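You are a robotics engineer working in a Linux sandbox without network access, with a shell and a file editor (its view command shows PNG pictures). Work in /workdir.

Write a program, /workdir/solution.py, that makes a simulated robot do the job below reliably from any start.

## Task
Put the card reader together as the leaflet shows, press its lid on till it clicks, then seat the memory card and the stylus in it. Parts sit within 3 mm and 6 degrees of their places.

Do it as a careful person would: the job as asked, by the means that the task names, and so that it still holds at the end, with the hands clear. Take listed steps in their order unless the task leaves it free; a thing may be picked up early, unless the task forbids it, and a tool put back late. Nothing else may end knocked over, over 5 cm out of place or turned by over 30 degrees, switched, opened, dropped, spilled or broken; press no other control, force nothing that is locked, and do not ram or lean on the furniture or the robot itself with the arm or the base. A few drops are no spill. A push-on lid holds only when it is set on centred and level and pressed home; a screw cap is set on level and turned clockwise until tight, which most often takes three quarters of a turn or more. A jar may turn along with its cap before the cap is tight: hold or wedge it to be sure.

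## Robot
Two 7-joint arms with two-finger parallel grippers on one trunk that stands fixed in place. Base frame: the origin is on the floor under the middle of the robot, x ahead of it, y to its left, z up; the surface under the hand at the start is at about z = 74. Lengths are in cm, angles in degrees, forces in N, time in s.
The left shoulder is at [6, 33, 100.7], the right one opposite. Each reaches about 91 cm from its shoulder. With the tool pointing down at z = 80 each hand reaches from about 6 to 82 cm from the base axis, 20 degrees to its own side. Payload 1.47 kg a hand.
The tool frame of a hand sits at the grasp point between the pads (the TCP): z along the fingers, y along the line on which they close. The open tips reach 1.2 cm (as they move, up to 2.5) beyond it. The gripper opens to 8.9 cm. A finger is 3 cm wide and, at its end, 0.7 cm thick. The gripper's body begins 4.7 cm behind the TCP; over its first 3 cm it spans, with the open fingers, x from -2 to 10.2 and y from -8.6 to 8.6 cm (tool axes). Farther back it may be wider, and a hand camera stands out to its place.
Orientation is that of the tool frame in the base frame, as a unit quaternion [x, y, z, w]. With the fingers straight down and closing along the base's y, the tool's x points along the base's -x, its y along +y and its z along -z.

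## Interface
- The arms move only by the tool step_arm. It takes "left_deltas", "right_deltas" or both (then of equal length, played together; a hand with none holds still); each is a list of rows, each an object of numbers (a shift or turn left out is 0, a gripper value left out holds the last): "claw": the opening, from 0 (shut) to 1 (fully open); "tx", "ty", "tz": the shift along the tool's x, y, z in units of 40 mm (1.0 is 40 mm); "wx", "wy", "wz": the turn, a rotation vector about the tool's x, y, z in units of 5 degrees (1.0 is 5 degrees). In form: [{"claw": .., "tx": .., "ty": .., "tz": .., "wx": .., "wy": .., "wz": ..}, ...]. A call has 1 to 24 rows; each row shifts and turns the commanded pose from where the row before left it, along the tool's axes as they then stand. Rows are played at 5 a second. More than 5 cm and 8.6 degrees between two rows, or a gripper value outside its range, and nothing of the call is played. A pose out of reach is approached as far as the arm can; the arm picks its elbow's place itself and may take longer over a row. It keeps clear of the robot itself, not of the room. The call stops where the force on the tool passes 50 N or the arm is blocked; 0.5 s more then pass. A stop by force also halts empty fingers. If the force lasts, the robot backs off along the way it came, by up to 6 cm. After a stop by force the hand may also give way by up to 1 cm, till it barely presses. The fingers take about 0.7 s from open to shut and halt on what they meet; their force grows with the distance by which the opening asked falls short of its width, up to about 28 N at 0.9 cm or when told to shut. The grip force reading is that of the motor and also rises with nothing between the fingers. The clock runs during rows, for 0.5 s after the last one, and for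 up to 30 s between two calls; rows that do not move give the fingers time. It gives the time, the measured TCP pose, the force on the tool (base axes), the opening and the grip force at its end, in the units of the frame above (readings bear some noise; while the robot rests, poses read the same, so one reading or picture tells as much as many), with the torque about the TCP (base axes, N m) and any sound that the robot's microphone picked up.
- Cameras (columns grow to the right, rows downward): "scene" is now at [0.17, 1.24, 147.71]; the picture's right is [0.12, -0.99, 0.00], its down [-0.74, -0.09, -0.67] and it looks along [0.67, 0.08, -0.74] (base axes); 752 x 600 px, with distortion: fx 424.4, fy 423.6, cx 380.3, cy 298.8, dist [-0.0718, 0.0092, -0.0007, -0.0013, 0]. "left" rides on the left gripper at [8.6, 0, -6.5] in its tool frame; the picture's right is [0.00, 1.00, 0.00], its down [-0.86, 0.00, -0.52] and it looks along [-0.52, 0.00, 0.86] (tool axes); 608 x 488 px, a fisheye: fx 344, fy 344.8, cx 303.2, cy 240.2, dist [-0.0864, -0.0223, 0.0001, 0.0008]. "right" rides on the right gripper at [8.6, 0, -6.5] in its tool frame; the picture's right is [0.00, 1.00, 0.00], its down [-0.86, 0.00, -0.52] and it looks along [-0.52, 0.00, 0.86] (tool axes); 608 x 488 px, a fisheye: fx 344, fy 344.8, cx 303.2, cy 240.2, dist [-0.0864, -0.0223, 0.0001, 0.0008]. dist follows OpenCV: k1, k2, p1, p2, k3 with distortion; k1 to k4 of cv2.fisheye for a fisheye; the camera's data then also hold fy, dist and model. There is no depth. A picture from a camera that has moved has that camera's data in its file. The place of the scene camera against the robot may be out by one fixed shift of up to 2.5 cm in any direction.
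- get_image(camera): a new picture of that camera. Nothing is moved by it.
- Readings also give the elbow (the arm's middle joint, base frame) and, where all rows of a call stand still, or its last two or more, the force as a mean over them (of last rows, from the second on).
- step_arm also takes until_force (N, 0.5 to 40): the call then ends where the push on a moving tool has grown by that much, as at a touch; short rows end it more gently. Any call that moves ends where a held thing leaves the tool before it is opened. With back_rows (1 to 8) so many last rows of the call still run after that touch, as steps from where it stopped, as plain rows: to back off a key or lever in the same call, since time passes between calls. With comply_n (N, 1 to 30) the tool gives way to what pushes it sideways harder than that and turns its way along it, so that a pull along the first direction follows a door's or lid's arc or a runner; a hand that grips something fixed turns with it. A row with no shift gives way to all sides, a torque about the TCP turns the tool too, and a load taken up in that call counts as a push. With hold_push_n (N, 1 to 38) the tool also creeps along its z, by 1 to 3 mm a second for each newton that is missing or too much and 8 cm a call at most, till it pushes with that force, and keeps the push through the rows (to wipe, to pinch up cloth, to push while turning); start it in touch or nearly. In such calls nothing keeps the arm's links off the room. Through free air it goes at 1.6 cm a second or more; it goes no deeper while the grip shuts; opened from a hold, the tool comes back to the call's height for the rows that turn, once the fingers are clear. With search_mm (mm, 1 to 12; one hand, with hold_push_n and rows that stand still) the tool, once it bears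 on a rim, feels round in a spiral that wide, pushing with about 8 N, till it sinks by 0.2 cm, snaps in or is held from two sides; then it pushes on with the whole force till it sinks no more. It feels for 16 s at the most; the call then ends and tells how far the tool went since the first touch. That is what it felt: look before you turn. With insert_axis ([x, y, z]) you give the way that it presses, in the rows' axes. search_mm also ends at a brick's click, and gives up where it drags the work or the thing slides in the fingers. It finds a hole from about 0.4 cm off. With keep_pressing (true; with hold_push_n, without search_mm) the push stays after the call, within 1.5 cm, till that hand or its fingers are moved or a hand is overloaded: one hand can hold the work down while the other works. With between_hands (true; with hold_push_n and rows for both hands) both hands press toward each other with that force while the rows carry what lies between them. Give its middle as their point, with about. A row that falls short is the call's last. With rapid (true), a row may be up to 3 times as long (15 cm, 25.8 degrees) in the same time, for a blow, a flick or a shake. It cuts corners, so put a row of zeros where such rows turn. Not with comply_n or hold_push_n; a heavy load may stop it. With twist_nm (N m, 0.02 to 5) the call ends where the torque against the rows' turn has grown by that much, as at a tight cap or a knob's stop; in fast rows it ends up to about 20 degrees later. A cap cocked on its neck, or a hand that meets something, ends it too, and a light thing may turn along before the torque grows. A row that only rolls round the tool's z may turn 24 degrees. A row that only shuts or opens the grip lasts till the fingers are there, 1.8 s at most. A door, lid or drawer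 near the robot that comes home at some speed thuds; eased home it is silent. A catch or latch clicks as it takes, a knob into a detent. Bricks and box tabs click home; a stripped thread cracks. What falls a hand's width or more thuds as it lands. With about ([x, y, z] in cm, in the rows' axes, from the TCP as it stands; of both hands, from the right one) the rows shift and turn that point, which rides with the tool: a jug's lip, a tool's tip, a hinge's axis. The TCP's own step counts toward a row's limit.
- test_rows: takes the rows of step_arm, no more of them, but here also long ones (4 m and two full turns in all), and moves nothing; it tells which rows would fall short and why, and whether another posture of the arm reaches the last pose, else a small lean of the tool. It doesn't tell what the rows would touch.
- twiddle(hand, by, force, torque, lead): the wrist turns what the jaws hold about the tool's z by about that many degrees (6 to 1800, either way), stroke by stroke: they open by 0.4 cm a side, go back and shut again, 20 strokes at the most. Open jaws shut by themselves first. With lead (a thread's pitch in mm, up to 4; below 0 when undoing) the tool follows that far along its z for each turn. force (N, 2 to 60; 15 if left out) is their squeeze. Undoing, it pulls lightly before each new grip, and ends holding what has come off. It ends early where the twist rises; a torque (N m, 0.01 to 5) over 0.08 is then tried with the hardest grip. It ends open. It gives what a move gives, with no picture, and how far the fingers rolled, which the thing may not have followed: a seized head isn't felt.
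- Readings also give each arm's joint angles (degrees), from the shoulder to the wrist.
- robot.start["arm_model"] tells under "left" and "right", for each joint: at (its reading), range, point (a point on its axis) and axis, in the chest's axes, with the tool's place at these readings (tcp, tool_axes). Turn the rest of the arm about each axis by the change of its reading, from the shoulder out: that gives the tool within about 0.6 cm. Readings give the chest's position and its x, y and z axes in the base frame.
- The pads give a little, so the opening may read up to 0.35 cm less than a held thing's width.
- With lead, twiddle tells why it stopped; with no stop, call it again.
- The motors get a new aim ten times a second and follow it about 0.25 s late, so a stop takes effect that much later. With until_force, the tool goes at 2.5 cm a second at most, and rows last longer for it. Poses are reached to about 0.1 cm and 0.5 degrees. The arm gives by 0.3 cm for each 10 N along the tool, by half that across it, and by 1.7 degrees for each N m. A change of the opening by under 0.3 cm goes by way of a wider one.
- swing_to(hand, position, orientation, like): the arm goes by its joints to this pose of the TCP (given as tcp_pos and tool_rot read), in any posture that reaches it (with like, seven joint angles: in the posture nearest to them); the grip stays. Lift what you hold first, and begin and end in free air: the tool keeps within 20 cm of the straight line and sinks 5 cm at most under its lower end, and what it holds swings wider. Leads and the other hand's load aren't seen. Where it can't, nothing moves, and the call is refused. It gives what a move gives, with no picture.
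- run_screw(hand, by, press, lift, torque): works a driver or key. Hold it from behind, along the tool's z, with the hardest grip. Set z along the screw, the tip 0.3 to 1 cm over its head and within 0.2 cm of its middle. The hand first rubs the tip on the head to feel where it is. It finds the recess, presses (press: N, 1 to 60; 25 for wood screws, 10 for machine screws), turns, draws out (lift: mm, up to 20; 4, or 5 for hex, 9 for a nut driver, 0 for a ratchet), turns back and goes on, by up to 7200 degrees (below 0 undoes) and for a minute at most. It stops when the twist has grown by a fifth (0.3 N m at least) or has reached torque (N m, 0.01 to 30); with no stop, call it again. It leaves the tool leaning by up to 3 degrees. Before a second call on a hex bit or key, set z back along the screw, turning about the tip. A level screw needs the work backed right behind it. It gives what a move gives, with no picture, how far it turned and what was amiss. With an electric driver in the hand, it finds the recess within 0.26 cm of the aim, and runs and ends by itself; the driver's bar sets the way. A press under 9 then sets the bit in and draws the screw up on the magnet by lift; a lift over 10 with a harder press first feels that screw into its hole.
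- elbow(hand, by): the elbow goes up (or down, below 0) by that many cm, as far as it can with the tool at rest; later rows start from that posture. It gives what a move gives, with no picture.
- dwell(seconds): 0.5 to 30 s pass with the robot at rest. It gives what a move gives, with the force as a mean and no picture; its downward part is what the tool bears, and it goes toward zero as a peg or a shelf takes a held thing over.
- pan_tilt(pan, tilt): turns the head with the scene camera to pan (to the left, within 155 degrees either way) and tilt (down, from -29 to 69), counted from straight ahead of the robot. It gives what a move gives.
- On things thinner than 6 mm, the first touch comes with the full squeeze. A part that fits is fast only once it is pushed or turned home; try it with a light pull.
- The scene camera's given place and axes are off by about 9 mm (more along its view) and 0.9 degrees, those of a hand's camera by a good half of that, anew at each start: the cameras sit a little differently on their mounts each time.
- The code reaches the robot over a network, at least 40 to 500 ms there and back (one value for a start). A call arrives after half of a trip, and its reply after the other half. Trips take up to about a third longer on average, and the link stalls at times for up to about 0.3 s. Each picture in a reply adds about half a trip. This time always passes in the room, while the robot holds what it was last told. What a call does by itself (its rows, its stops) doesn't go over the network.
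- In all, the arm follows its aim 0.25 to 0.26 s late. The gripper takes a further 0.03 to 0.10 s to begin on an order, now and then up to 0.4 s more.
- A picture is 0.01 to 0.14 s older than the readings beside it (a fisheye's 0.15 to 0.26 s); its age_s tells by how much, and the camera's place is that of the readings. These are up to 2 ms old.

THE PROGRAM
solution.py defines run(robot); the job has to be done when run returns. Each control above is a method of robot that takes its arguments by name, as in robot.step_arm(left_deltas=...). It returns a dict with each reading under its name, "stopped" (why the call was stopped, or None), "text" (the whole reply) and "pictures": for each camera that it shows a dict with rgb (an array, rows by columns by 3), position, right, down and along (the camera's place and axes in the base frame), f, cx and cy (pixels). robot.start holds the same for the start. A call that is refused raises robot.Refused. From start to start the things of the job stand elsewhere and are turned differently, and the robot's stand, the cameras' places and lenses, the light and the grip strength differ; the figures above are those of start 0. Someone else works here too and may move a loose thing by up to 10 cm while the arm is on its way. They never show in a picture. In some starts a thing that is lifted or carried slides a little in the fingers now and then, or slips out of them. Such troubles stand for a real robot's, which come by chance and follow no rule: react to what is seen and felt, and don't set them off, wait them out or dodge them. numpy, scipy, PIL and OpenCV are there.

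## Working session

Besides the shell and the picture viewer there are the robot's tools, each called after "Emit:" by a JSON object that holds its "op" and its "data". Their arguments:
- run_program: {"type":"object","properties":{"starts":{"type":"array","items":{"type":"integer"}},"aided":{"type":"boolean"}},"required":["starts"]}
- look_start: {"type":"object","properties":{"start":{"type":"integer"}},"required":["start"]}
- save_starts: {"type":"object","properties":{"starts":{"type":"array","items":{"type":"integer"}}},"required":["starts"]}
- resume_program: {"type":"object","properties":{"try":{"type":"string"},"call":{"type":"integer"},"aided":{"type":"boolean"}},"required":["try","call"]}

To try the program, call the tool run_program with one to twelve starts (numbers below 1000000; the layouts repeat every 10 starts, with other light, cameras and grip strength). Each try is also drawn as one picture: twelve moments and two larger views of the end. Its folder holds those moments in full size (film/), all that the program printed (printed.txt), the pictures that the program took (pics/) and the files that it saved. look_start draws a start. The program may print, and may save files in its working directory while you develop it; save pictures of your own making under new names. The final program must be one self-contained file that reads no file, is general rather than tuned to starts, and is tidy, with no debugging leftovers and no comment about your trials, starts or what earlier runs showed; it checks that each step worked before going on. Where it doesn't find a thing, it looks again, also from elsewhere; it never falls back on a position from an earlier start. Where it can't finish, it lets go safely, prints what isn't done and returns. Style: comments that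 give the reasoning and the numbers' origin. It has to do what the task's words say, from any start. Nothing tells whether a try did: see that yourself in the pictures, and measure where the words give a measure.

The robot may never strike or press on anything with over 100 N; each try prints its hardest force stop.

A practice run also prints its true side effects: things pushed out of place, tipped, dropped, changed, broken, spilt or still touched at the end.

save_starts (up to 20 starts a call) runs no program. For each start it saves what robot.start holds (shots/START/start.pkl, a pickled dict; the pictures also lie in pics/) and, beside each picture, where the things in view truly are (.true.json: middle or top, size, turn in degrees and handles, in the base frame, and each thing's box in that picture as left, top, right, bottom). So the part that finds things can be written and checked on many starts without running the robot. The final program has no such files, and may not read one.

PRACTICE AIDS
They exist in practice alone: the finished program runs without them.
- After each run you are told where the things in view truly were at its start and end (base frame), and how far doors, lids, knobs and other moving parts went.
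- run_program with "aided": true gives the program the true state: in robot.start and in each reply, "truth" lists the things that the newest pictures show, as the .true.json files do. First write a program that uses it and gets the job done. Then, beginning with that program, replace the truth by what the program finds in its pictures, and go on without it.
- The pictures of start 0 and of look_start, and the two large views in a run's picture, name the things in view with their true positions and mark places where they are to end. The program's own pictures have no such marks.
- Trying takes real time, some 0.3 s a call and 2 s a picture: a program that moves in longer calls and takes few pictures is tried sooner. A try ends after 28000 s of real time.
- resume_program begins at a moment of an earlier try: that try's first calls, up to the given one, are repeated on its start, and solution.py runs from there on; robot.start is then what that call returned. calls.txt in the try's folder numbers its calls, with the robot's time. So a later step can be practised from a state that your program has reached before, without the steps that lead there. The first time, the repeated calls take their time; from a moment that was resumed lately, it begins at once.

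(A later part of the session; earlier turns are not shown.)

```bash
cd /workdir; ls -la . src dev runs; wc -l src/* dev/*.py
```

```text
.:
total 40
drwxr-xr-x  9 agent agent 4096 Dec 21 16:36 .
drwxr-xr-x 22 root  root  4096 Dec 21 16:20 ..
drwxr-xr-x  2 agent agent 4096 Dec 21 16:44 dev
drwxr-xr-x  2 agent agent 4096 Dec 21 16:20 pics
drwxr-xr-x 15 agent agent 4096 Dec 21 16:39 runs
drwxr-xr-x 22 agent agent 4096 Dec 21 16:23 shots
-rw-r--r--  1 agent agent 3666 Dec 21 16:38 solution.py
drwxr-xr-x  2 agent agent 4096 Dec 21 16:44 src
drwxr-xr-x  3 agent agent 4096 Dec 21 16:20 start0
drwxr-xr-x  2 agent agent 4096 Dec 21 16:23 v

dev:
total 96
drwxr-xr-x 2 agent agent 4096 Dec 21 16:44 .
drwxr-xr-x 9 agent agent 4096 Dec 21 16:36 ..
-rw-r--r-- 1 agent agent 2962 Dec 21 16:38 base.py
-rw-r--r-- 1 agent agent 1792 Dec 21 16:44 c1.py
-rw-r--r-- 1 agent agent  694 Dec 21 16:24 e1.py
-rw-r--r-- 1 agent agent  972 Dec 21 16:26 e2.py
-rw-r--r-- 1 agent agent 2003 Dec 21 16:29 e3.py
-rw-r--r-- 1 agent agent  704 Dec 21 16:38 e4.py
-rw-r--r-- 1 agent agent 1376 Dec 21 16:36 m1.py
-rw-r--r-- 1 agent agent 1728 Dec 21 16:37 m2.py
-rw-r--r-- 1 agent agent 2006 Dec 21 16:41 m3.py
-rw-r--r-- 1 agent agent  682 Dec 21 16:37 m4.py
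-rw-r--r-- 1 agent agent  706 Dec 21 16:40 m5.py
-rw-r--r-- 1 agent agent 2601 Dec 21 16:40 m6.py
-rw-r--r-- 1 agent agent  278 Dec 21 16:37 m6left.pkl
-rw-r--r-- 1 agent agent  278 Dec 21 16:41 m6right.pkl
-rw-r--r-- 1 agent agent 2672 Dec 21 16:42 m7.py
-rw-r--r-- 1 agent agent  278 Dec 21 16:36 m7left.pkl
-rw-r--r-- 1 agent agent  278 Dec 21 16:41 m7right.pkl
-rw-r--r-- 1 agent agent 1426 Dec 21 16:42 m8.py
-rw-r--r-- 1 agent agent 3453 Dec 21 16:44 mounts005.pkl
-rw-r--r-- 1 agent agent 4437 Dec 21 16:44 tools.py
-rw-r--r-- 1 agent agent 1916 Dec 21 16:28 vis.py

runs:
total 60
drwxr-xr-x 15 agent agent 4096 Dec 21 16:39 .
drwxr-xr-x  9 agent agent 4096 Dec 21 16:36 ..
drwxr-xr-x  4 agent agent 4096 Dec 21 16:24 002_start0
drwxr-xr-x  4 agent agent 4096 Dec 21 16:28 003_start7
drwxr-xr-x  4 agent agent 4096 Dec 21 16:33 004_start6
drwxr-xr-x  4 agent agent 4096 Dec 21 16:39 005_start0
drwxr-xr-x  4 agent agent 4096 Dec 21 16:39 005_start1
drwxr-xr-x  4 agent agent 4096 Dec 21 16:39 005_start2
drwxr-xr-x  4 agent agent 4096 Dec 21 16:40 005_start3
drwxr-xr-x  4 agent agent 4096 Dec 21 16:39 005_start4
drwxr-xr-x  4 agent agent 4096 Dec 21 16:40 005_start5
drwxr-xr-x  4 agent agent 4096 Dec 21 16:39 005_start6
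drwxr-xr-x  4 agent agent 4096 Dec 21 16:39 005_start7
drwxr-xr-x  4 agent agent 4096 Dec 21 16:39 005_start8
drwxr-xr-x  4 agent agent 4096 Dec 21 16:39 005_start9

src:
total 36
drwxr-xr-x 2 agent agent  4096 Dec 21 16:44 .
drwxr-xr-x 9 agent agent  4096 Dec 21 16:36 ..
-rw-r--r-- 1 agent agent  7570 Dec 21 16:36 10_geometry.py
-rw-r--r-- 1 agent agent  4242 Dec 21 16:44 20_parts.py
-rw-r--r-- 1 agent agent 11786 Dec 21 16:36 30_vision.py
  194 src/10_geometry.py
   81 src/20_parts.py
  229 src/30_vision.py
   60 dev/base.py
   29 dev/c1.py
   16 dev/e1.py
   21 dev/e2.py
   34 dev/e3.py
   14 dev/e4.py
   17 dev/m1.py
   20 dev/m2.py
   22 dev/m3.py
   13 dev/m4.py
   14 dev/m5.py
   36 dev/m6.py
   33 dev/m7.py
   20 dev/m8.py
   71 dev/tools.py
   32 dev/vis.py
  956 total
```

```bash
cd /workdir; cat src/10_geometry.py src/20_parts.py
```

```text
import itertools
import time

import cv2
import numpy as np
from scipy.spatial.transform import Rotation

# ---------------------------------------------------------------------------
# Geometry. Lengths are in cm, angles in degrees, poses are 4 x 4 matrices.
# ---------------------------------------------------------------------------
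TABLE = 74.0  # height of the work surface, from the robot's description
UP = np.array([0.0, 0.0, 1.0])


def pose(at=(0, 0, 0), rot=None):
    out = np.eye(4)
    out[:3, 3] = at
    if rot is not None:
        out[:3, :3] = rot
    return out


def spin(vector):
    """Rotation matrix of a rotation vector given in degrees."""
    return cv2.Rodrigues(np.radians(np.asarray(vector, float)))[0]


def rx(angle):
    return spin([angle, 0, 0])


def ry(angle):
    return spin([0, angle, 0])


def rz(angle):
    return spin([0, 0, angle])


def turn_vector(rot):
    return np.degrees(Rotation.from_matrix(rot).as_rotvec())


def inverse(p):
    return pose(-p[:3, :3].T @ p[:3, 3], p[:3, :3].T)


def apply(p, points):
    return np.asarray(points, float) @ p[:3, :3].T + p[:3, 3]


def shifted(p, by):
    return pose(p[:3, 3] + by, p[:3, :3])


def norm(vector, axis=None):
    return np.linalg.norm(vector, axis=axis)


def unit(vector):
    vector = np.asarray(vector, float)
    return vector / (np.linalg.norm(vector, axis=-1, keepdims=True) + 1e-12)


def angle_between(a, b):
    return np.degrees(np.arccos(np.clip(unit(a) @ unit(b), -1, 1)))


def wrap(angle):
    return (angle + 180) % 360 - 180


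def heading(vector):
    return np.degrees(np.arctan2(vector[1], vector[0]))


def least_turn(a, b):
    """The smallest rotation that takes direction a to direction b."""
    axis = np.cross(a, b)
    if norm(axis) < 1e-9:
        axis = np.cross(a, [0.6, 0.48, 0.64])
    return spin(unit(axis) * angle_between(a, b))


# ---------------------------------------------------------------------------
# Shapes: convex solids with convex cuts, good for ray casting and for edges.
# ---------------------------------------------------------------------------
def rect(x0, x1, y0, y1, corner=0.0):
    if not corner:
        return np.array([[x0, y0], [x1, y0], [x1, y1], [x0, y1]], float)
    c = corner
    return np.array([[x0 + c, y0], [x1 - c, y0], [x1, y0 + c], [x1, y1 - c],
                     [x1 - c, y1], [x0 + c, y1], [x0, y1 - c], [x0, y0 + c]], float)


def oblong(length, width, corner=0.0, x=0.0, y=0.0):
    return rect(x - length / 2, x + length / 2, y - width / 2, y + width / 2, corner)


def disc(diameter, x=0.0, y=0.0, sides=20):
    a = np.arange(sides) * 2 * np.pi / sides
    # The corners stand out a little, so that the polygon has the circle's mean radius.
    radius = diameter / 2 * (1 + (np.pi / sides) ** 2 / 3)
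    return np.stack([x + radius * np.cos(a), y + radius * np.sin(a)], 1)


class Solid:
    """A convex body through a stack of (height, outline) rings."""

    def __init__(self, rings, colour=None, cuts=(), place=None):
        self.colour, self.cuts = colour, list(cuts)
        v = np.array([np.c_[outline, np.full(len(outline), z)] for z, outline in rings])
        ahead = np.roll(v, -1, 1)
        side = unit(np.cross(ahead[:-1] - v[:-1] + ahead[1:] - v[1:], v[1:] - v[:-1]))
        cap = np.tile(UP, (1, v.shape[1], 1))
        faces = np.concatenate([-cap, side, cap])
        # An edge is its two ends and the normals of the faces that meet there.
        around = np.stack([v, ahead, faces[:-1], faces[1:]], 2).reshape(-1, 4, 3)
        upright = np.stack([v[:-1], v[1:], side, np.roll(side, 1, 1)], 2).reshape(-1, 4, 3)
        self.edges = np.concatenate([around, upright])
        self.normals = np.vstack([side.reshape(-1, 3), -UP, UP])
        on_face = np.vstack([v[:-1].reshape(-1, 3), v[0, 0], v[-1, 0]])
        self.corners = v.reshape(-1, 3)
        if place is not None:
            self.edges = self.edges @ place[:3, :3].T
            self.edges[:, :2] += place[:3, 3]
            self.normals = self.normals @ place[:3, :3].T
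            on_face, self.corners = apply(place, on_face), apply(place, self.corners)
        self.offsets = (self.normals * on_face).sum(1)
        self.centre = self.corners.mean(0)
        self.radius = norm(self.corners - self.centre, 1).max()

    def span(self, origin, rays):
        """Where each ray enters and leaves, and through which faces."""
        slope = rays @ self.normals.T
        slope[np.abs(slope) < 1e-9] = 1e-9
        t = (self.offsets - self.normals @ origin) / slope
        enter, leave = np.where(slope < 0, t, -np.inf), np.where(slope > 0, t, np.inf)
        first, last = enter.argmax(1), leave.argmin(1)
        rows = np.arange(len(rays))
        return enter[rows, first], leave[rows, last], first, last

    def outside(self, points):
        """About how far points lie outside the body, cuts left aside (inside: below 0)."""
        return (points @ self.normals.T - self.offsets).max(-1)


def prism(outline, z0, z1, colour=None, cuts=(), place=None):
    return Solid([(z0, outline), (z1, outline)], colour, cuts, place)


def turned(profile, colour=None, x=0.0, y=0.0, cuts=(), place=None, sides=20):
    """A round body from (height, diameter) pairs."""
    return Solid([(z, disc(d, x, y, sides)) for z, d in profile], colour, cuts, place)


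class Shape:
    """Solids in a thing's own frame, with points along their edges to look for."""

    def __init__(self, solids, spacing=0.15):
        self.solids = solids
        edges = np.concatenate([part.edges for s in solids for part in [s] + s.cuts])
        hollow = np.concatenate([np.full(len(part.edges), part is not s)
                                 for s in solids for part in [s] + s.cuts])
        count = np.maximum(1, np.round(norm(edges[:, 1] - edges[:, 0], 1) / spacing)).astype(int)
        self.edge = np.repeat(np.arange(len(edges)), count)
        self.share = np.concatenate([(np.arange(n) + 0.5) / n for n in count])
        e = edges[self.edge]
        self.points = e[:, 0] + self.share[:, None] * (e[:, 1] - e[:, 0])
        self.tangents, self.faces = unit(e[:, 1] - e[:, 0]), e[:, 2:]
        # Faces that meet at under 25 degrees are facets of a round surface.
        self.crease = (e[:, 2] * e[:, 3]).sum(1) < np.cos(np.radians(25))
        self.hollow = hollow[self.edge]
        self.corners = np.vstack([s.corners for s in solids])
        self.centre = (self.corners.min(0) + self.corners.max(0)) / 2
        self.radius = norm(self.corners - self.centre, 1).max()

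    def cast(self, origin, rays):
        """Distance, surface normal and colour of what each ray meets first."""
        depth = np.full(len(rays), np.inf)
        normal, colour = np.zeros((len(rays), 3)), np.zeros((len(rays), 3))
        for s in self.solids:
            to = s.centre - origin
            near = np.flatnonzero(to @ to - (rays @ to) ** 2 < s.radius ** 2)
            t, end, face, _ = s.span(origin, rays[near])
            met = (t < end) & (t > 0) & (t < depth[near])
            near, t, end, n = near[met], t[met], end[met], s.normals[face[met]]
            spans = [(cut, cut.span(origin, rays[near])) for cut in s.cuts]
            for cut, (t0, t1, _, last) in spans + spans[::-1]:
                through = (t0 < t + 1e-4) & (t < t1)
                t[through], n[through] = t1[through], -cut.normals[last[through]]
            met = (t < end - 1e-4) & (t < depth[near])
            depth[near[met]], normal[near[met]], colour[near[met]] = t[met], n[met], s.colour
        return depth, normal, colour


# ---------------------------------------------------------------------------
# The parts, measured in close-up pictures. Each has its origin in the middle of
# its foot; x runs along the reader toward the battery, y away from the buttons.
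# Colours are those of a top face, as shares of the table's red, green and blue.
# ---------------------------------------------------------------------------
GREY, BLACK, WHITE = (0.6, 0.6, 0.6), (0.25, 0.25, 0.25), (1.4, 1.38, 1.38)
GREEN, BLUE, RED, MINT = (0.38, 0.72, 0.42), (0.4, 0.6, 1.15), (1.25, 0.33, 0.35), (0.5, 1.15, 0.8)
BRASS, YELLOW, ORANGE = (1.1, 0.92, 0.5), (1.45, 1.2, 0.4), (1.05, 0.58, 0.38)
METAL = (np.nan,) * 3

BUTTON_AT, PIPE_AT, SLEEVE_AT, CARD_AT = (-2.7, -0.8), (-0.6, -0.9), (2.9, 1.5), (-1.6, 1.2)


def shell_shape():
    inner = oblong(8.58, 4.58)
    solids = [prism(oblong(9.6, 5.6, 0.1), 0, 0.3, GREY),
              prism(oblong(9.0, 5.0, 0.08), 0.3, 1.2, GREY, [prism(inner, 0.3, 1.2)]),
              prism(rect(1.5, 4.29, -2.29, 2.29), 0.3, 0.88, GREY,
                    [prism(oblong(2.48, 2.87, 0, 2.9, -0.8), 0.3, 0.88),
                     prism(disc(1.18, *SLEEVE_AT), 0.3, 0.88)])]
    solids += [prism(disc(0.7, x, y, 16), 0.3, 0.7, GREY) for x in (-3.7, 0.9) for y in (-1.7, 1.7)]
    solids += [turned([(0.7, 0.34), (1.22, 0.34), (1.3, 0.2)], GREY, x, y, sides=12)
               for x, y in ((-3.7, -1.7), (0.9, 1.7))]
    return Shape(solids)


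def board_shape():
    holes = [prism(disc(0.42, 2.3 * s, 1.7 * s, 12), 0, 0.16) for s in (-1, 1)]
    chips = [(2.17, 0.05, 0.7, 0.9), (-2.28, 0.45, 0.5, 0.5), (-0.8, 0.3, 0.8, 0.4)]
    return Shape([prism(oblong(5.5, 4.3, 0.08), 0, 0.16, GREEN, holes),
                  prism(oblong(3.0, 0.78, 0, -0.2, 1.2), 0.16, 1.58, METAL),
                  prism(oblong(2.48, 0.27, 0, -0.2, 1.2), 1.58, 1.585, BLACK),
                  prism(disc(1.4, 0.8, -0.9), 0.16, 0.8, BLACK,
                        [prism(disc(1.06, 0.8, -0.9), 0.16, 0.8)]),
                  prism(oblong(1.0, 1.0, 0, -1.3, -0.8), 0.16, 0.55, BLACK),
                  prism(disc(0.38, -1.3, -0.8, 12), 0.55, 1.11, (1.2, 1.2, 1.15))]
                 + [prism(oblong(a, b, 0, x, y), 0.16, 0.2, BLACK) for x, y, a, b in chips])


def lid_shape():
    # The holes are drawn as dark plugs under their bevels, which is how they look.
    holes = ((1.4, BUTTON_AT), (1.1, PIPE_AT), (1.2, SLEEVE_AT))
    bevels = [turned([(2.31, d), (2.4, d + 0.18)], None, *at) for d, at in holes]
    return Shape([prism(oblong(9.6, 5.6, 0.12), 0, 2.4, WHITE, bevels),
                  prism(oblong(2.6, 0.35, 0, *CARD_AT), 2.4, 2.405, BLACK)]
                 + [prism(disc(d, *at), 2.31, 2.315, BLACK) for d, at in holes])


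def stylus_shape():
    cones = [turned([(1.35, 0.65), (1.95, 0.05)], BLACK, place=pose([0, 0, 5.75], ry(a)), sides=12)
             for a in (90, -90)]
    return Shape([prism(disc(0.45, sides=16), 0, 3.75, METAL),
                  prism(oblong(1.4, 1.4, 0.08), 3.75, 4.95, BLACK),
                  prism(oblong(1.8, 1.9, 0.2), 4.95, 5.33, BLACK),
                  prism(oblong(2.68, 2.1, 0.3), 5.33, 6.9, BLACK)] + cones)


def holder_shape(plate, blocks):
    """An orange holder: a plate screwed to the table, with (length, x, height) blocks on it."""
    length, width = plate
    return Shape([prism(oblong(length, width), 0, 0.2, ORANGE)]
                 + [prism(oblong(a, width, 0, x), 0.2, z, ORANGE) for a, x, z in blocks], 0.25)


SHAPES = {
    'shell': shell_shape(),
    'board': board_shape(),
    'battery': Shape([prism(oblong(2.4, 2.8), 0, 1.8, BLUE)]),
    'sleeve': Shape([prism(disc(1.1), 0, 2.8, BRASS, [prism(disc(0.62, sides=12), 0, 2.8)])], 0.08),
    'button': Shape([turned([(0, 1.28), (2.05, 1.28), (2.2, 1.0)], RED)], 0.08),
    'pipe': Shape([turned([(0, 0.98), (2.3, 0.98), (2.4, 0.8)], MINT)], 0.08),
    'lid': lid_shape(),
    'card': Shape([prism(oblong(2.4, 0.21), 0, 3.2, YELLOW)], 0.1),
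    'stylus': stylus_shape(),
    'rack': holder_shape((13.3, 2.55), [(10.9, 0, 0.95)]),
    'card holder': holder_shape((6.35, 1.95), [(3.55, 0, 1.23)]),
    'stand': holder_shape((8.3, 2.8), [(5.5, 0, 5.0)]),
    'cradle': holder_shape((6.2, 3.0), [(0.5, -1.35, 1.3), (0.5, 1.35, 1.3)]),
}
```

```bash
cd /workdir; cat src/30_vision.py; cat dev/tools.py dev/base.py
```

```text
# ---------------------------------------------------------------------------
# Pictures
# ---------------------------------------------------------------------------
# Brightness and two colour differences; colour counts double as shadows leave it alone.
OPPONENT = np.array([[1 / 3, 1 / 3, 1 / 3], [1, -1, 0], [0.5, 0.5, -1]])


class Mount:
    """How a camera really sits, against the place and axes that its pictures give."""

    def __init__(self):
        self.error = np.eye(4)
        # Before any picture: about twice the errors of the robot's description (cm, radians).
        self.certainty = np.diag(1 / np.array([0.8, 0.8, 1.0, 0.02, 0.02, 0.02]) ** 2)


class View:
    """One picture with its camera. Colours are taken as shares of the table's."""

    def __init__(self, picture, mount, hand=()):
        self.mount, self.hand = mount, list(hand)
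        axes = np.array([picture['right'], picture['down'], picture['along']]).T
        self.given = pose(picture['position'], Rotation.from_matrix(axes).as_matrix())
        self.focal = np.array([picture['f'], picture.get('fy', picture['f'])])
        self.middle = np.array([picture['cx'], picture['cy']])
        self.dist, self.fisheye = picture['dist'], picture['model'] == 'fisheye'
        self.rgb = picture['rgb']
        self.size = np.array(self.rgb.shape[1::-1])
        h, w = self.rgb.shape[:2]
        self.white = np.median(self.rgb[h // 12:h * 5 // 8:3, w // 6:w * 5 // 6:3], axis=(0, 1))
        self.image = self.rgb.astype(np.float32) / np.maximum(self.white, 20).astype(np.float32)

    @property
    def camera(self):
        return self.given @ self.mount.error

    def pixels(self, q):
        """Pixels of points in the camera's frame."""
        k = self.dist
        r = np.hypot(q[..., 0], q[..., 1]) + 1e-9
        if self.fisheye:
            a = np.minimum(np.arctan2(r, q[..., 2]), 1.35)  # the polynomial folds back beyond
            a2 = a * a
            scale = a * (1 + a2 * (k[0] + a2 * (k[1] + a2 * (k[2] + a2 * k[3])))) / r
        else:
            z = np.maximum(q[..., 2], r / 1.6)
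            a2 = (r / z) ** 2
            scale = (1 + a2 * (k[0] + a2 * k[1])) / z
        return q[..., :2] * scale[..., None] * self.focal + self.middle

    def project(self, points):
        return self.pixels(apply(inverse(self.camera), points))

    def rays(self, uv):
        """Unit rays through pixels, in the base frame."""
        flat = (np.asarray(uv, float) - self.middle) / self.focal
        a = np.linspace(0, 1.2 if self.fisheye else 1.0, 600)
        along = self.pixels(np.stack([np.sin(a), 0 * a, np.cos(a)], 1))[:, 0]
        a = np.interp(norm(flat, -1), (along - self.middle[0]) / self.focal[0], a)[..., None]
        return np.concatenate([unit(flat) * np.sin(a), np.cos(a)], -1) @ self.camera[:3, :3].T

    def on_level(self, uv, z):
        rays, eye = self.rays(uv), self.camera[:3, 3]
        return eye + rays * ((z - eye[2]) / np.minimum(rays[..., 2:], -0.05))

    def inside(self, uv, border=3):
        ok = ((uv > border) & (uv < self.size - 1 - border)).all(-1)
        if self.fisheye:  # its round field ends 0.9 focal lengths from the middle
            ok &= norm(uv - self.middle, -1) < 0.9 * self.focal[0] - border
        return ok

    def sample(self, uv, image=None):
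        uv = uv.astype(np.float32)
        return cv2.remap(self.image if image is None else image, uv[..., 0], uv[..., 1],
                         cv2.INTER_LINEAR, borderMode=cv2.BORDER_REPLICATE)


def look_through(view, scene, rays):
    """Depth, expected colour and index of the (shape, pose) in the scene that each ray meets."""
    eye = view.camera[:3, 3]
    depth, which = np.full(len(rays), np.inf), np.full(len(rays), -1)
    colour = np.ones((len(rays), 3))
    for index, (shape, p) in enumerate(scene):
        to = apply(p, shape.centre) - eye
        near = np.flatnonzero(to @ to - (rays @ to) ** 2 < shape.radius ** 2)
        if len(near):
            d, n, c = shape.cast(apply(inverse(p), eye), rays[near] @ p[:3, :3])
            first = d < depth[near]
            # Light comes from above: upright faces show 0.6 of a top's brightness.
            shade = 0.6 + 0.4 * np.maximum(n[first] @ p[2, :3], -0.3)
            near = near[first]
            depth[near], which[near], colour[near] = d[first], index, c[first] * shade[:, None]
    return depth, colour, which


class Outline:
    """The edge points of a shape that a view should show, with the contrast across them."""

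    def __init__(self, view, shape, p, others=(), most=600):
        eye = apply(inverse(p), view.camera[:3, 3])
        facing = np.einsum('nij,nj->ni', shape.faces, eye - shape.points) > 0
        rim = facing[:, 0] != facing[:, 1]
        keep = np.flatnonzero(np.where(shape.hollow, shape.crease,
                                       rim | shape.crease & facing[:, 0]))
        keep = keep[::1 + len(keep) // (2 * most)]
        world = apply(p, shape.points[keep])
        uv = view.project(world)
        along = view.project(world + 0.02 * shape.tangents[keep] @ p[:3, :3].T) - uv
        across = unit(along[:, ::-1] * [1, -1])
        rays = view.rays(np.concatenate([uv - 0.9 * across, uv + 0.9 * across, uv]))
        depth, colour, which = look_through(view, [(shape, p)] + list(others) + view.hand, rays)
        n = len(keep)
        distance = norm(world - view.camera[:3, 3], 1)
        seen = (depth[2 * n:] > distance - 0.06) & view.inside(uv)
        seen &= (which[:n] == 0) | (which[n:2 * n] == 0)
        seen &= np.abs(depth[:2 * n].reshape(2, n) - distance).min(0) < 0.04 * distance
        seen &= (which.reshape(3, n) <= len(others)).all(0)  # nothing beside the fingers
        contrast = (colour[n:2 * n] - colour[:n]) @ OPPONENT.T
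        # A colour that is not a number stands for bare metal, which may be light or dark.
        seen &= ~(norm(contrast, 1) < 0.09)
        seen &= ~np.isnan(colour[:2 * n, 0]).reshape(2, n).all(0) | shape.crease[keep]
        self.view, self.index = view, keep[seen]
        self.points, self.across = shape.points[self.index], across[seen]
        self.contrast = contrast[seen]

    def match(self, p, reach):
        """Looks across each edge point for the picture's edge: offsets in pixels and weights."""
        if not len(self.points):
            return np.zeros(0), np.zeros(0)
        steps = np.arange(-np.ceil(2 * reach) - 3, np.ceil(2 * reach) + 4) / 2
        uv = self.view.project(apply(p, self.points))
        line = uv[:, None] + steps[:, None] * self.across[:, None]
        along = self.across[:, None, ::-1] * [1, -1]
        profile = sum(self.view.sample(line + k * along) for k in (-1, 0, 1)) @ OPPONENT.T / 3
        slope, steps = profile[:, 4:] - profile[:, :-4], steps[2:-2]
        metal = np.isnan(self.contrast[:, :1])
        response = np.where(metal, norm(slope, 2),
                            np.einsum('nsc,nc->ns', slope, unit(np.nan_to_num(self.contrast))))
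        a, b, c = response[:, :-2], response[:, 1:-1], response[:, 2:]
        # Grain gives steps of up to about 0.03; a real edge shows at least 0.3 of the expected one.
        enough = np.where(metal, 0.2, 0.06 + 0.3 * norm(np.nan_to_num(self.contrast), 1)[:, None])
        strength = np.clip((b - 0.025) / enough, 0, 1) * ((b >= a) & (b > c))
        best = (strength * (b + 0.3) * np.exp(-0.5 * (steps[1:-1] / reach) ** 2)).argmax(1)
        a, b, c, strength = (v[np.arange(len(best)), best] for v in (a, b, c, strength))
        offset = steps[1:-1][best] + 0.25 * (a - c) / np.minimum(a - 2 * b + c, -1e-6)
        return np.where(strength > 0, offset, 0), strength * self.view.inside(uv)


def nudged(p, step, about):
    """A pose after a small shift and turn (radians) about a point."""
    turn = spin(np.degrees(step[3:]))
    return pose(about + turn @ (p[:3, 3] - about) + step[:3], turn @ p[:3, :3])


class Guess:
    """A thing's pose while it is being fitted, and how far it may be from the first guess.

    slack: shifts (cm) and turns (degrees) along the axes of frame (default: the base's).
    """

    def __init__(self, shape, p, slack, frame=None):
        self.shape, self.pose = shape, p.copy()
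        frame = np.kron(np.eye(2), np.eye(3) if frame is None else frame)
        spread = np.r_[slack[:3], np.radians(slack[3:])]
        self.certainty = frame @ np.diag(1 / spread ** 2) @ frame.T
        self.moved = np.zeros(6)
        self.agreement, self.support = 0.0, 0

    @property
    def centre(self):
        return apply(self.pose, self.shape.centre)


def fit(guesses, views, reaches=(8, 4, 2, 1.5), others=(), mounts=(), most=600):
    """Moves the guesses, and the mounts named, till their edges lie on those of the pictures.

    Gauss-Newton on the distances across the edges, with a search that narrows from
    round to round. Leaves in each guess the share of its edge points that were found.
    """
    mounts = list(mounts)
    size = 6 * (len(guesses) + len(mounts))
    moved = [g.moved for g in guesses] + [np.zeros(6) for _ in mounts]
    for reach in reaches:
        outlines = [(i, Outline(v, g.shape, g.pose, most=most, others=list(others) + [
            (h.shape, h.pose) for h in guesses if h is not g]))
            for i, g in enumerate(guesses) for v in views
            if v.inside(v.project(g.centre), -40)]
        for _ in range(3):
            normal, pull = np.zeros((size, size)), np.zeros(size)
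            for k, item in enumerate(guesses + mounts):
                normal[6 * k:6 * k + 6, 6 * k:6 * k + 6] = item.certainty
                pull[6 * k:6 * k + 6] = -item.certainty @ moved[k]
            tally = np.zeros((len(guesses), 2))
            for i, outline in outlines:
                view, guess = outline.view, guesses[i]
                offset, weight = outline.match(guess.pose, reach)
                if not len(offset):
                    continue
                tally[i] += (np.minimum(2 * weight, 1) * (np.abs(offset) < 1)).sum(), len(offset)
                # Errors along one edge go together, so a point counts as 2 pixels of noise.
                weight = weight / (1 + (offset / (0.35 * reach)) ** 2) / max(2.0, reach) ** 2
                world = apply(guess.pose, outline.points)
                q = apply(inverse(view.camera), world)
                uv = view.pixels(q)
                slope = np.stack([((view.pixels(q + 1e-4 * e) - uv) * outline.across).sum(1)
                                  for e in np.eye(3)], 1) / 1e-4
                in_base = slope @ view.camera[:3, :3].T
                rows = np.c_[in_base, np.cross(world - guess.centre, in_base)]
                columns = np.arange(6) + 6 * i
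                if view.mount in mounts:
                    rows = np.c_[rows, -slope, -np.cross(q, slope)]
                    first = 6 * (len(guesses) + mounts.index(view.mount))
                    columns = np.r_[columns, np.arange(6) + first]
                normal[np.ix_(columns, columns)] += rows.T @ (rows * weight[:, None])
                pull[columns] += rows.T @ (weight * offset)
            steps = np.linalg.solve(normal, pull).reshape(-1, 6)
            for total, step in zip(moved, steps):
                total += step
            for guess, step in zip(guesses, steps):
                guess.pose = nudged(guess.pose, step, guess.centre)
            for mount, step in zip(mounts, steps[len(guesses):]):
                mount.error = mount.error @ pose(step[:3], spin(np.degrees(step[3:])))
    spread = np.linalg.inv(normal)
    for k, item in enumerate(guesses + mounts):
        item.spread = spread[6 * k:6 * k + 6, 6 * k:6 * k + 6]
    for guess, (found, expected) in zip(guesses, tally):
        guess.agreement, guess.support = found / max(expected, 1), found
import sys,glob,pickle,json
sys.path.insert(0,'/workdir/dev')
for f in sorted(glob.glob('/workdir/src/*.py')): exec(compile(open(f).read(),f,'exec'))
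from vis import pic,sheet,gam
np.set_printoptions(precision=3,suppress=True,linewidth=160)
def overlay(view,items,t,half,n=520,g=.8,others=(),asp=.75,color=True):
    """zoom on t with the outlines of (shape,pose) items"""
    c=view.project(np.array(t,float)); d=norm(np.array(t)-view.camera[:3,3]); hp=half/d*view.focal[0]
    s=n/2/hp; M=np.array([[-s,0,n/2+s*c[0]],[0,-s,n*asp/2+s*c[1]]])
    if not view.fisheye: M=np.array([[s,0,n/2-s*c[0]],[0,s,n*asp/2-s*c[1]]])
    im=gam(cv2.warpAffine(np.ascontiguousarray(view.rgb[...,::-1]),M,(n,int(n*asp)),flags=cv2.INTER_CUBIC),g).copy()
    for k,(sh,p) in enumerate(items):
        o=Outline(view,sh,p,others=list(others)+[x for j,x in enumerate(items) if j!=k],most=5000)
        off,w=o.match(p,2)
        for uv,a,b in zip(view.project(apply(p,o.points)),off,w):
            q=M@np.r_[uv,1]
            cv2.circle(im,(int(q[0]*16),int(q[1]*16)),14,(0,255,255) if (b>.3 and abs(a)<.7) else (255,0,255),-1,cv2.LINE_AA,4)
    return im
def ortho(view,p,z,w,h,s=80,g=.8,c=(0,0),grid=1.):
    u,v=np.meshgrid((np.arange(int(w*s))+.5)/s-w/2+c[0],c[1]+h/2-(np.arange(int(h*s))+.5)/s)
    m=view.project(apply(p,np.stack([u,v,0*u+z],-1))).astype(np.float32)
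    im=gam(cv2.remap(view.rgb,m[...,0],m[...,1],cv2.INTER_CUBIC)[...,::-1],g).copy()
    for x in np.arange(-20,20,grid):
        for y in np.arange(-20,20,grid):
            cv2.drawMarker(im,(int((x-c[0]+w/2)*s),int((h/2-y+c[1])*s)),(0,255,255) if abs(x)+abs(y)>1e-6 else (0,0,255),cv2.MARKER_CROSS,5)
    return im
def merr(m): return np.r_[m.error[:3,3],turn_vector(m.error[:3,:3])]
def pstr(p): return '%s yaw %.2f tilt %.2f'%(p[:3,3],heading(p[:3,0]),angle_between(p[:3,2],UP))
def refine(build,P,free,items,reach=2,iters=4,prior=.1):
    """items: list of (views,pose). Fits the dims in dict P (keys free), poses fixed."""
    P=dict(P);P0=dict(P)
    def edges(sh): return np.concatenate([q.edges for s in sh.solids for q in [s]+s.cuts])
    for it in range(iters):
        sh=build(**P);E0=edges(sh)
        dE=[(edges(build(**{**P,k:P[k]+1e-3}))-E0)/1e-3 for k in free]
        H=np.eye(len(free))/prior**2;b=np.array([P0[k]-P[k] for k in free])/prior**2
        for views,p in items:
            for v in views:
                o=Outline(v,sh,p,most=5000);off,w=o.match(p,reach);w=w/(1+(off/(.35*reach))**2)
                e=sh.edge[o.index];s=sh.share[o.index][:,None];uv=v.project(apply(p,o.points))
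                J=np.stack([((v.project(apply(p,o.points+1e-3*(d[e,0]*(1-s)+d[e,1]*s)))-uv)*o.across).sum(1)/1e-3 for d in dE],1)
                H+=J.T@(J*w[:,None]);b+=J.T@(w*off)
        for k,x in zip(free,np.linalg.solve(H,b)): P[k]=float(P[k]+x)
    return P
def show(P): print(', '.join('%s=%.3f'%kv for kv in P.items()))
def pair(v): return v
FLAT=[3,3,.001,.01,.01,20]; FREE=[3,3,3,20,20,20]
def nominal(s,c):
    d=pickle.load(open(f'/workdir/shots/{s}/start.pkl','rb'))
    v=View(d['pictures'][c],Mount()); T=pose(d[c+'_tcp_pos'],Rotation.from_quat(d[c+'_tool_rot']).as_matrix())
    return pose((inverse(T)@v.given)[:3,3],ry(-31.05)@rz(90))
def _box(x0,x1,y0,y1,z0,z1): return prism(rect(x0,x1,min(y0,y1),max(y0,y1)),z0,z1,(.1,.1,.1))
def fing0(w):
    t=2.46-5.5+np.sqrt(5.5**2-(w/2-.9)**2);h=w/2;out=[]
    for s in(-1,1):
        out+=[_box(-1.52,1.52,s*(h+.16),s*(h+.74),t-3.55,t),prism(oblong(3.72,2.96,.2),0,.14,(.1,.1,.1),place=pose([0,s*(h+(.02 if s>0 else .16)),t-1.82],np.array([[0,1,0],[0,0,1],[1,0,0.]]))),_box(-.75,.75,s*(h+.74),s*(h+1.42),t-3.5,t-.96)]
    return Shape(out)
def calib0(pics,ws,N):
    m=Mount();V=[View(p,m) for p in pics]
    # dark silhouette search for a first shift
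    G=[Guess(fing0(w),v.given@inverse(N),[.001]*3+[.001]*3) for v,w in zip(V,ws)]
    for reach in (40,30,20,12,8,4,2,2):
        m0=m.error.copy()
        for v,g in zip(V,G): fit([g],[v],(reach,),mounts=[m])
    print('calib',merr(m),[round(g.agreement,2) for g in G]);return m
NAMES={'reader shell':'shell','circuit board':'board','battery pack':'battery','brass sleeve':'sleeve','red button':'button','light pipe':'pipe','memory card':'card','reader stylus tool':'stylus','reader lid':'lid','leaflet':'leaflet'}
def truth_of(L):
    T={}
    for r in L.values():
        for t in r.get('truth') or []: T[NAMES.get(t['name'],t['name'])]=t
    return T
import numpy as np, cv2, pickle, json, time
from scipy.spatial.transform import Rotation as Rot
def rz(a): return Rot.from_euler('z',a,degrees=True).as_matrix()
def ry(a): return Rot.from_euler('y',a,degrees=True).as_matrix()
def rx(a): return Rot.from_euler('x',a,degrees=True).as_matrix()
DOWN=np.diag([-1.,1,-1])
def down(yaw=0,pitch=0): return rz(yaw)@ry(-pitch)@DOWN   # pitch>0: fingers point forward
class Arm:
    def __init__(s,robot,side,log):
        s.r=robot;s.side=side;s.log=log
        s.last=robot.start; s.sync()
    def sync(s):
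        s.p=np.array(s.last[s.side+'_tcp_pos']);s.R=Rot.from_quat(s.last[s.side+'_tool_rot']).as_matrix()
    def rows(s,p,R,step=4.0,ang=7.5,claw=None,p0=None,R0=None):
        p0=s.p if p0 is None else p0; R0=s.R if R0 is None else R0
        d=np.asarray(p,float)-p0; w=Rot.from_matrix(R0.T@R).as_rotvec()
        n=int(max(1,np.ceil(np.linalg.norm(d)/step),np.ceil(np.degrees(np.linalg.norm(w))/ang)))
        out=[]
        for i in range(n):
            Ri=R0@Rot.from_rotvec(w*i/n).as_matrix()
            t=Ri.T@d/n/4; ww=np.degrees(w)/n/5
            row=dict(tx=t[0],ty=t[1],tz=t[2],wx=ww[0],wy=ww[1],wz=ww[2])
            row={k:float(v) for k,v in row.items()}
            if claw is not None: row['claw']=claw
            out.append(row)
        return out
    def play(s,rows,**kw):
        for i in range(0,len(rows),24):
            s.last=s.r.step_arm(**{s.side+'_deltas':rows[i:i+24]},**kw)
            if s.last['stopped']: print('stopped',s.last['stopped']);break
        s.sync(); return s.last
    def go(s,p,R=None,step=4.0,ang=7.5,claw=None,**kw):
        R=s.R if R is None else R
        r=s.play(s.rows(p,R,step,ang,claw),**kw)
        if np.linalg.norm(s.p-p)>.6: print('go',s.side,np.round(p,2),'->',s.p,'angerr',round(np.degrees(Rot.from_matrix(s.R.T@R).magnitude()),2),r[s.side+'_wrist_force'],r['time_s'])
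        return r
    def snap(s,name,cam=None):
        r=s.r.get_image(camera=cam or s.side)
        r['reading']={k:v for k,v in s.last.items() if k not in('pictures','text')}
        s.log[name]=r
        return r
CAMP=np.array([8.6,0,-6.5])
def view_pose(target,yaw,pitch,elev,dist):
    """camera sees target from elevation elev (90 = straight down) at dist"""
    R=down(yaw,pitch)
    cam=np.array(target,float)+rz(yaw)@np.array([-np.cos(np.radians(elev)),0,np.sin(np.radians(elev))])*dist
    return cam-R@CAMP,R
def turn_to(A,p,yaw0,yaw1,pitch):
    n=int(abs(yaw1-yaw0)//120)+1; p0=A.p.copy()
    for i in range(1,n+1):
        A.go(p0+(np.array(p)-p0)*i/n,down(yaw0+(yaw1-yaw0)*i/n,pitch))
def ring(A,name,t,views,y0=0,safe=88):
    for i,(yaw,pitch,elev,dist) in enumerate(views):
        p,R=view_pose(t,yaw,pitch,elev,dist)
        A.go([A.p[0],A.p[1],max(safe,A.p[2])])
        turn_to(A,[p[0],p[1],max(safe,p[2])],y0,yaw,pitch); y0=yaw
        A.go(p,R); A.play([{}]*2)
        A.snap('%s_%d'%(name,i))
    A.go([A.p[0],A.p[1],max(safe,A.p[2])])
    return y0
```

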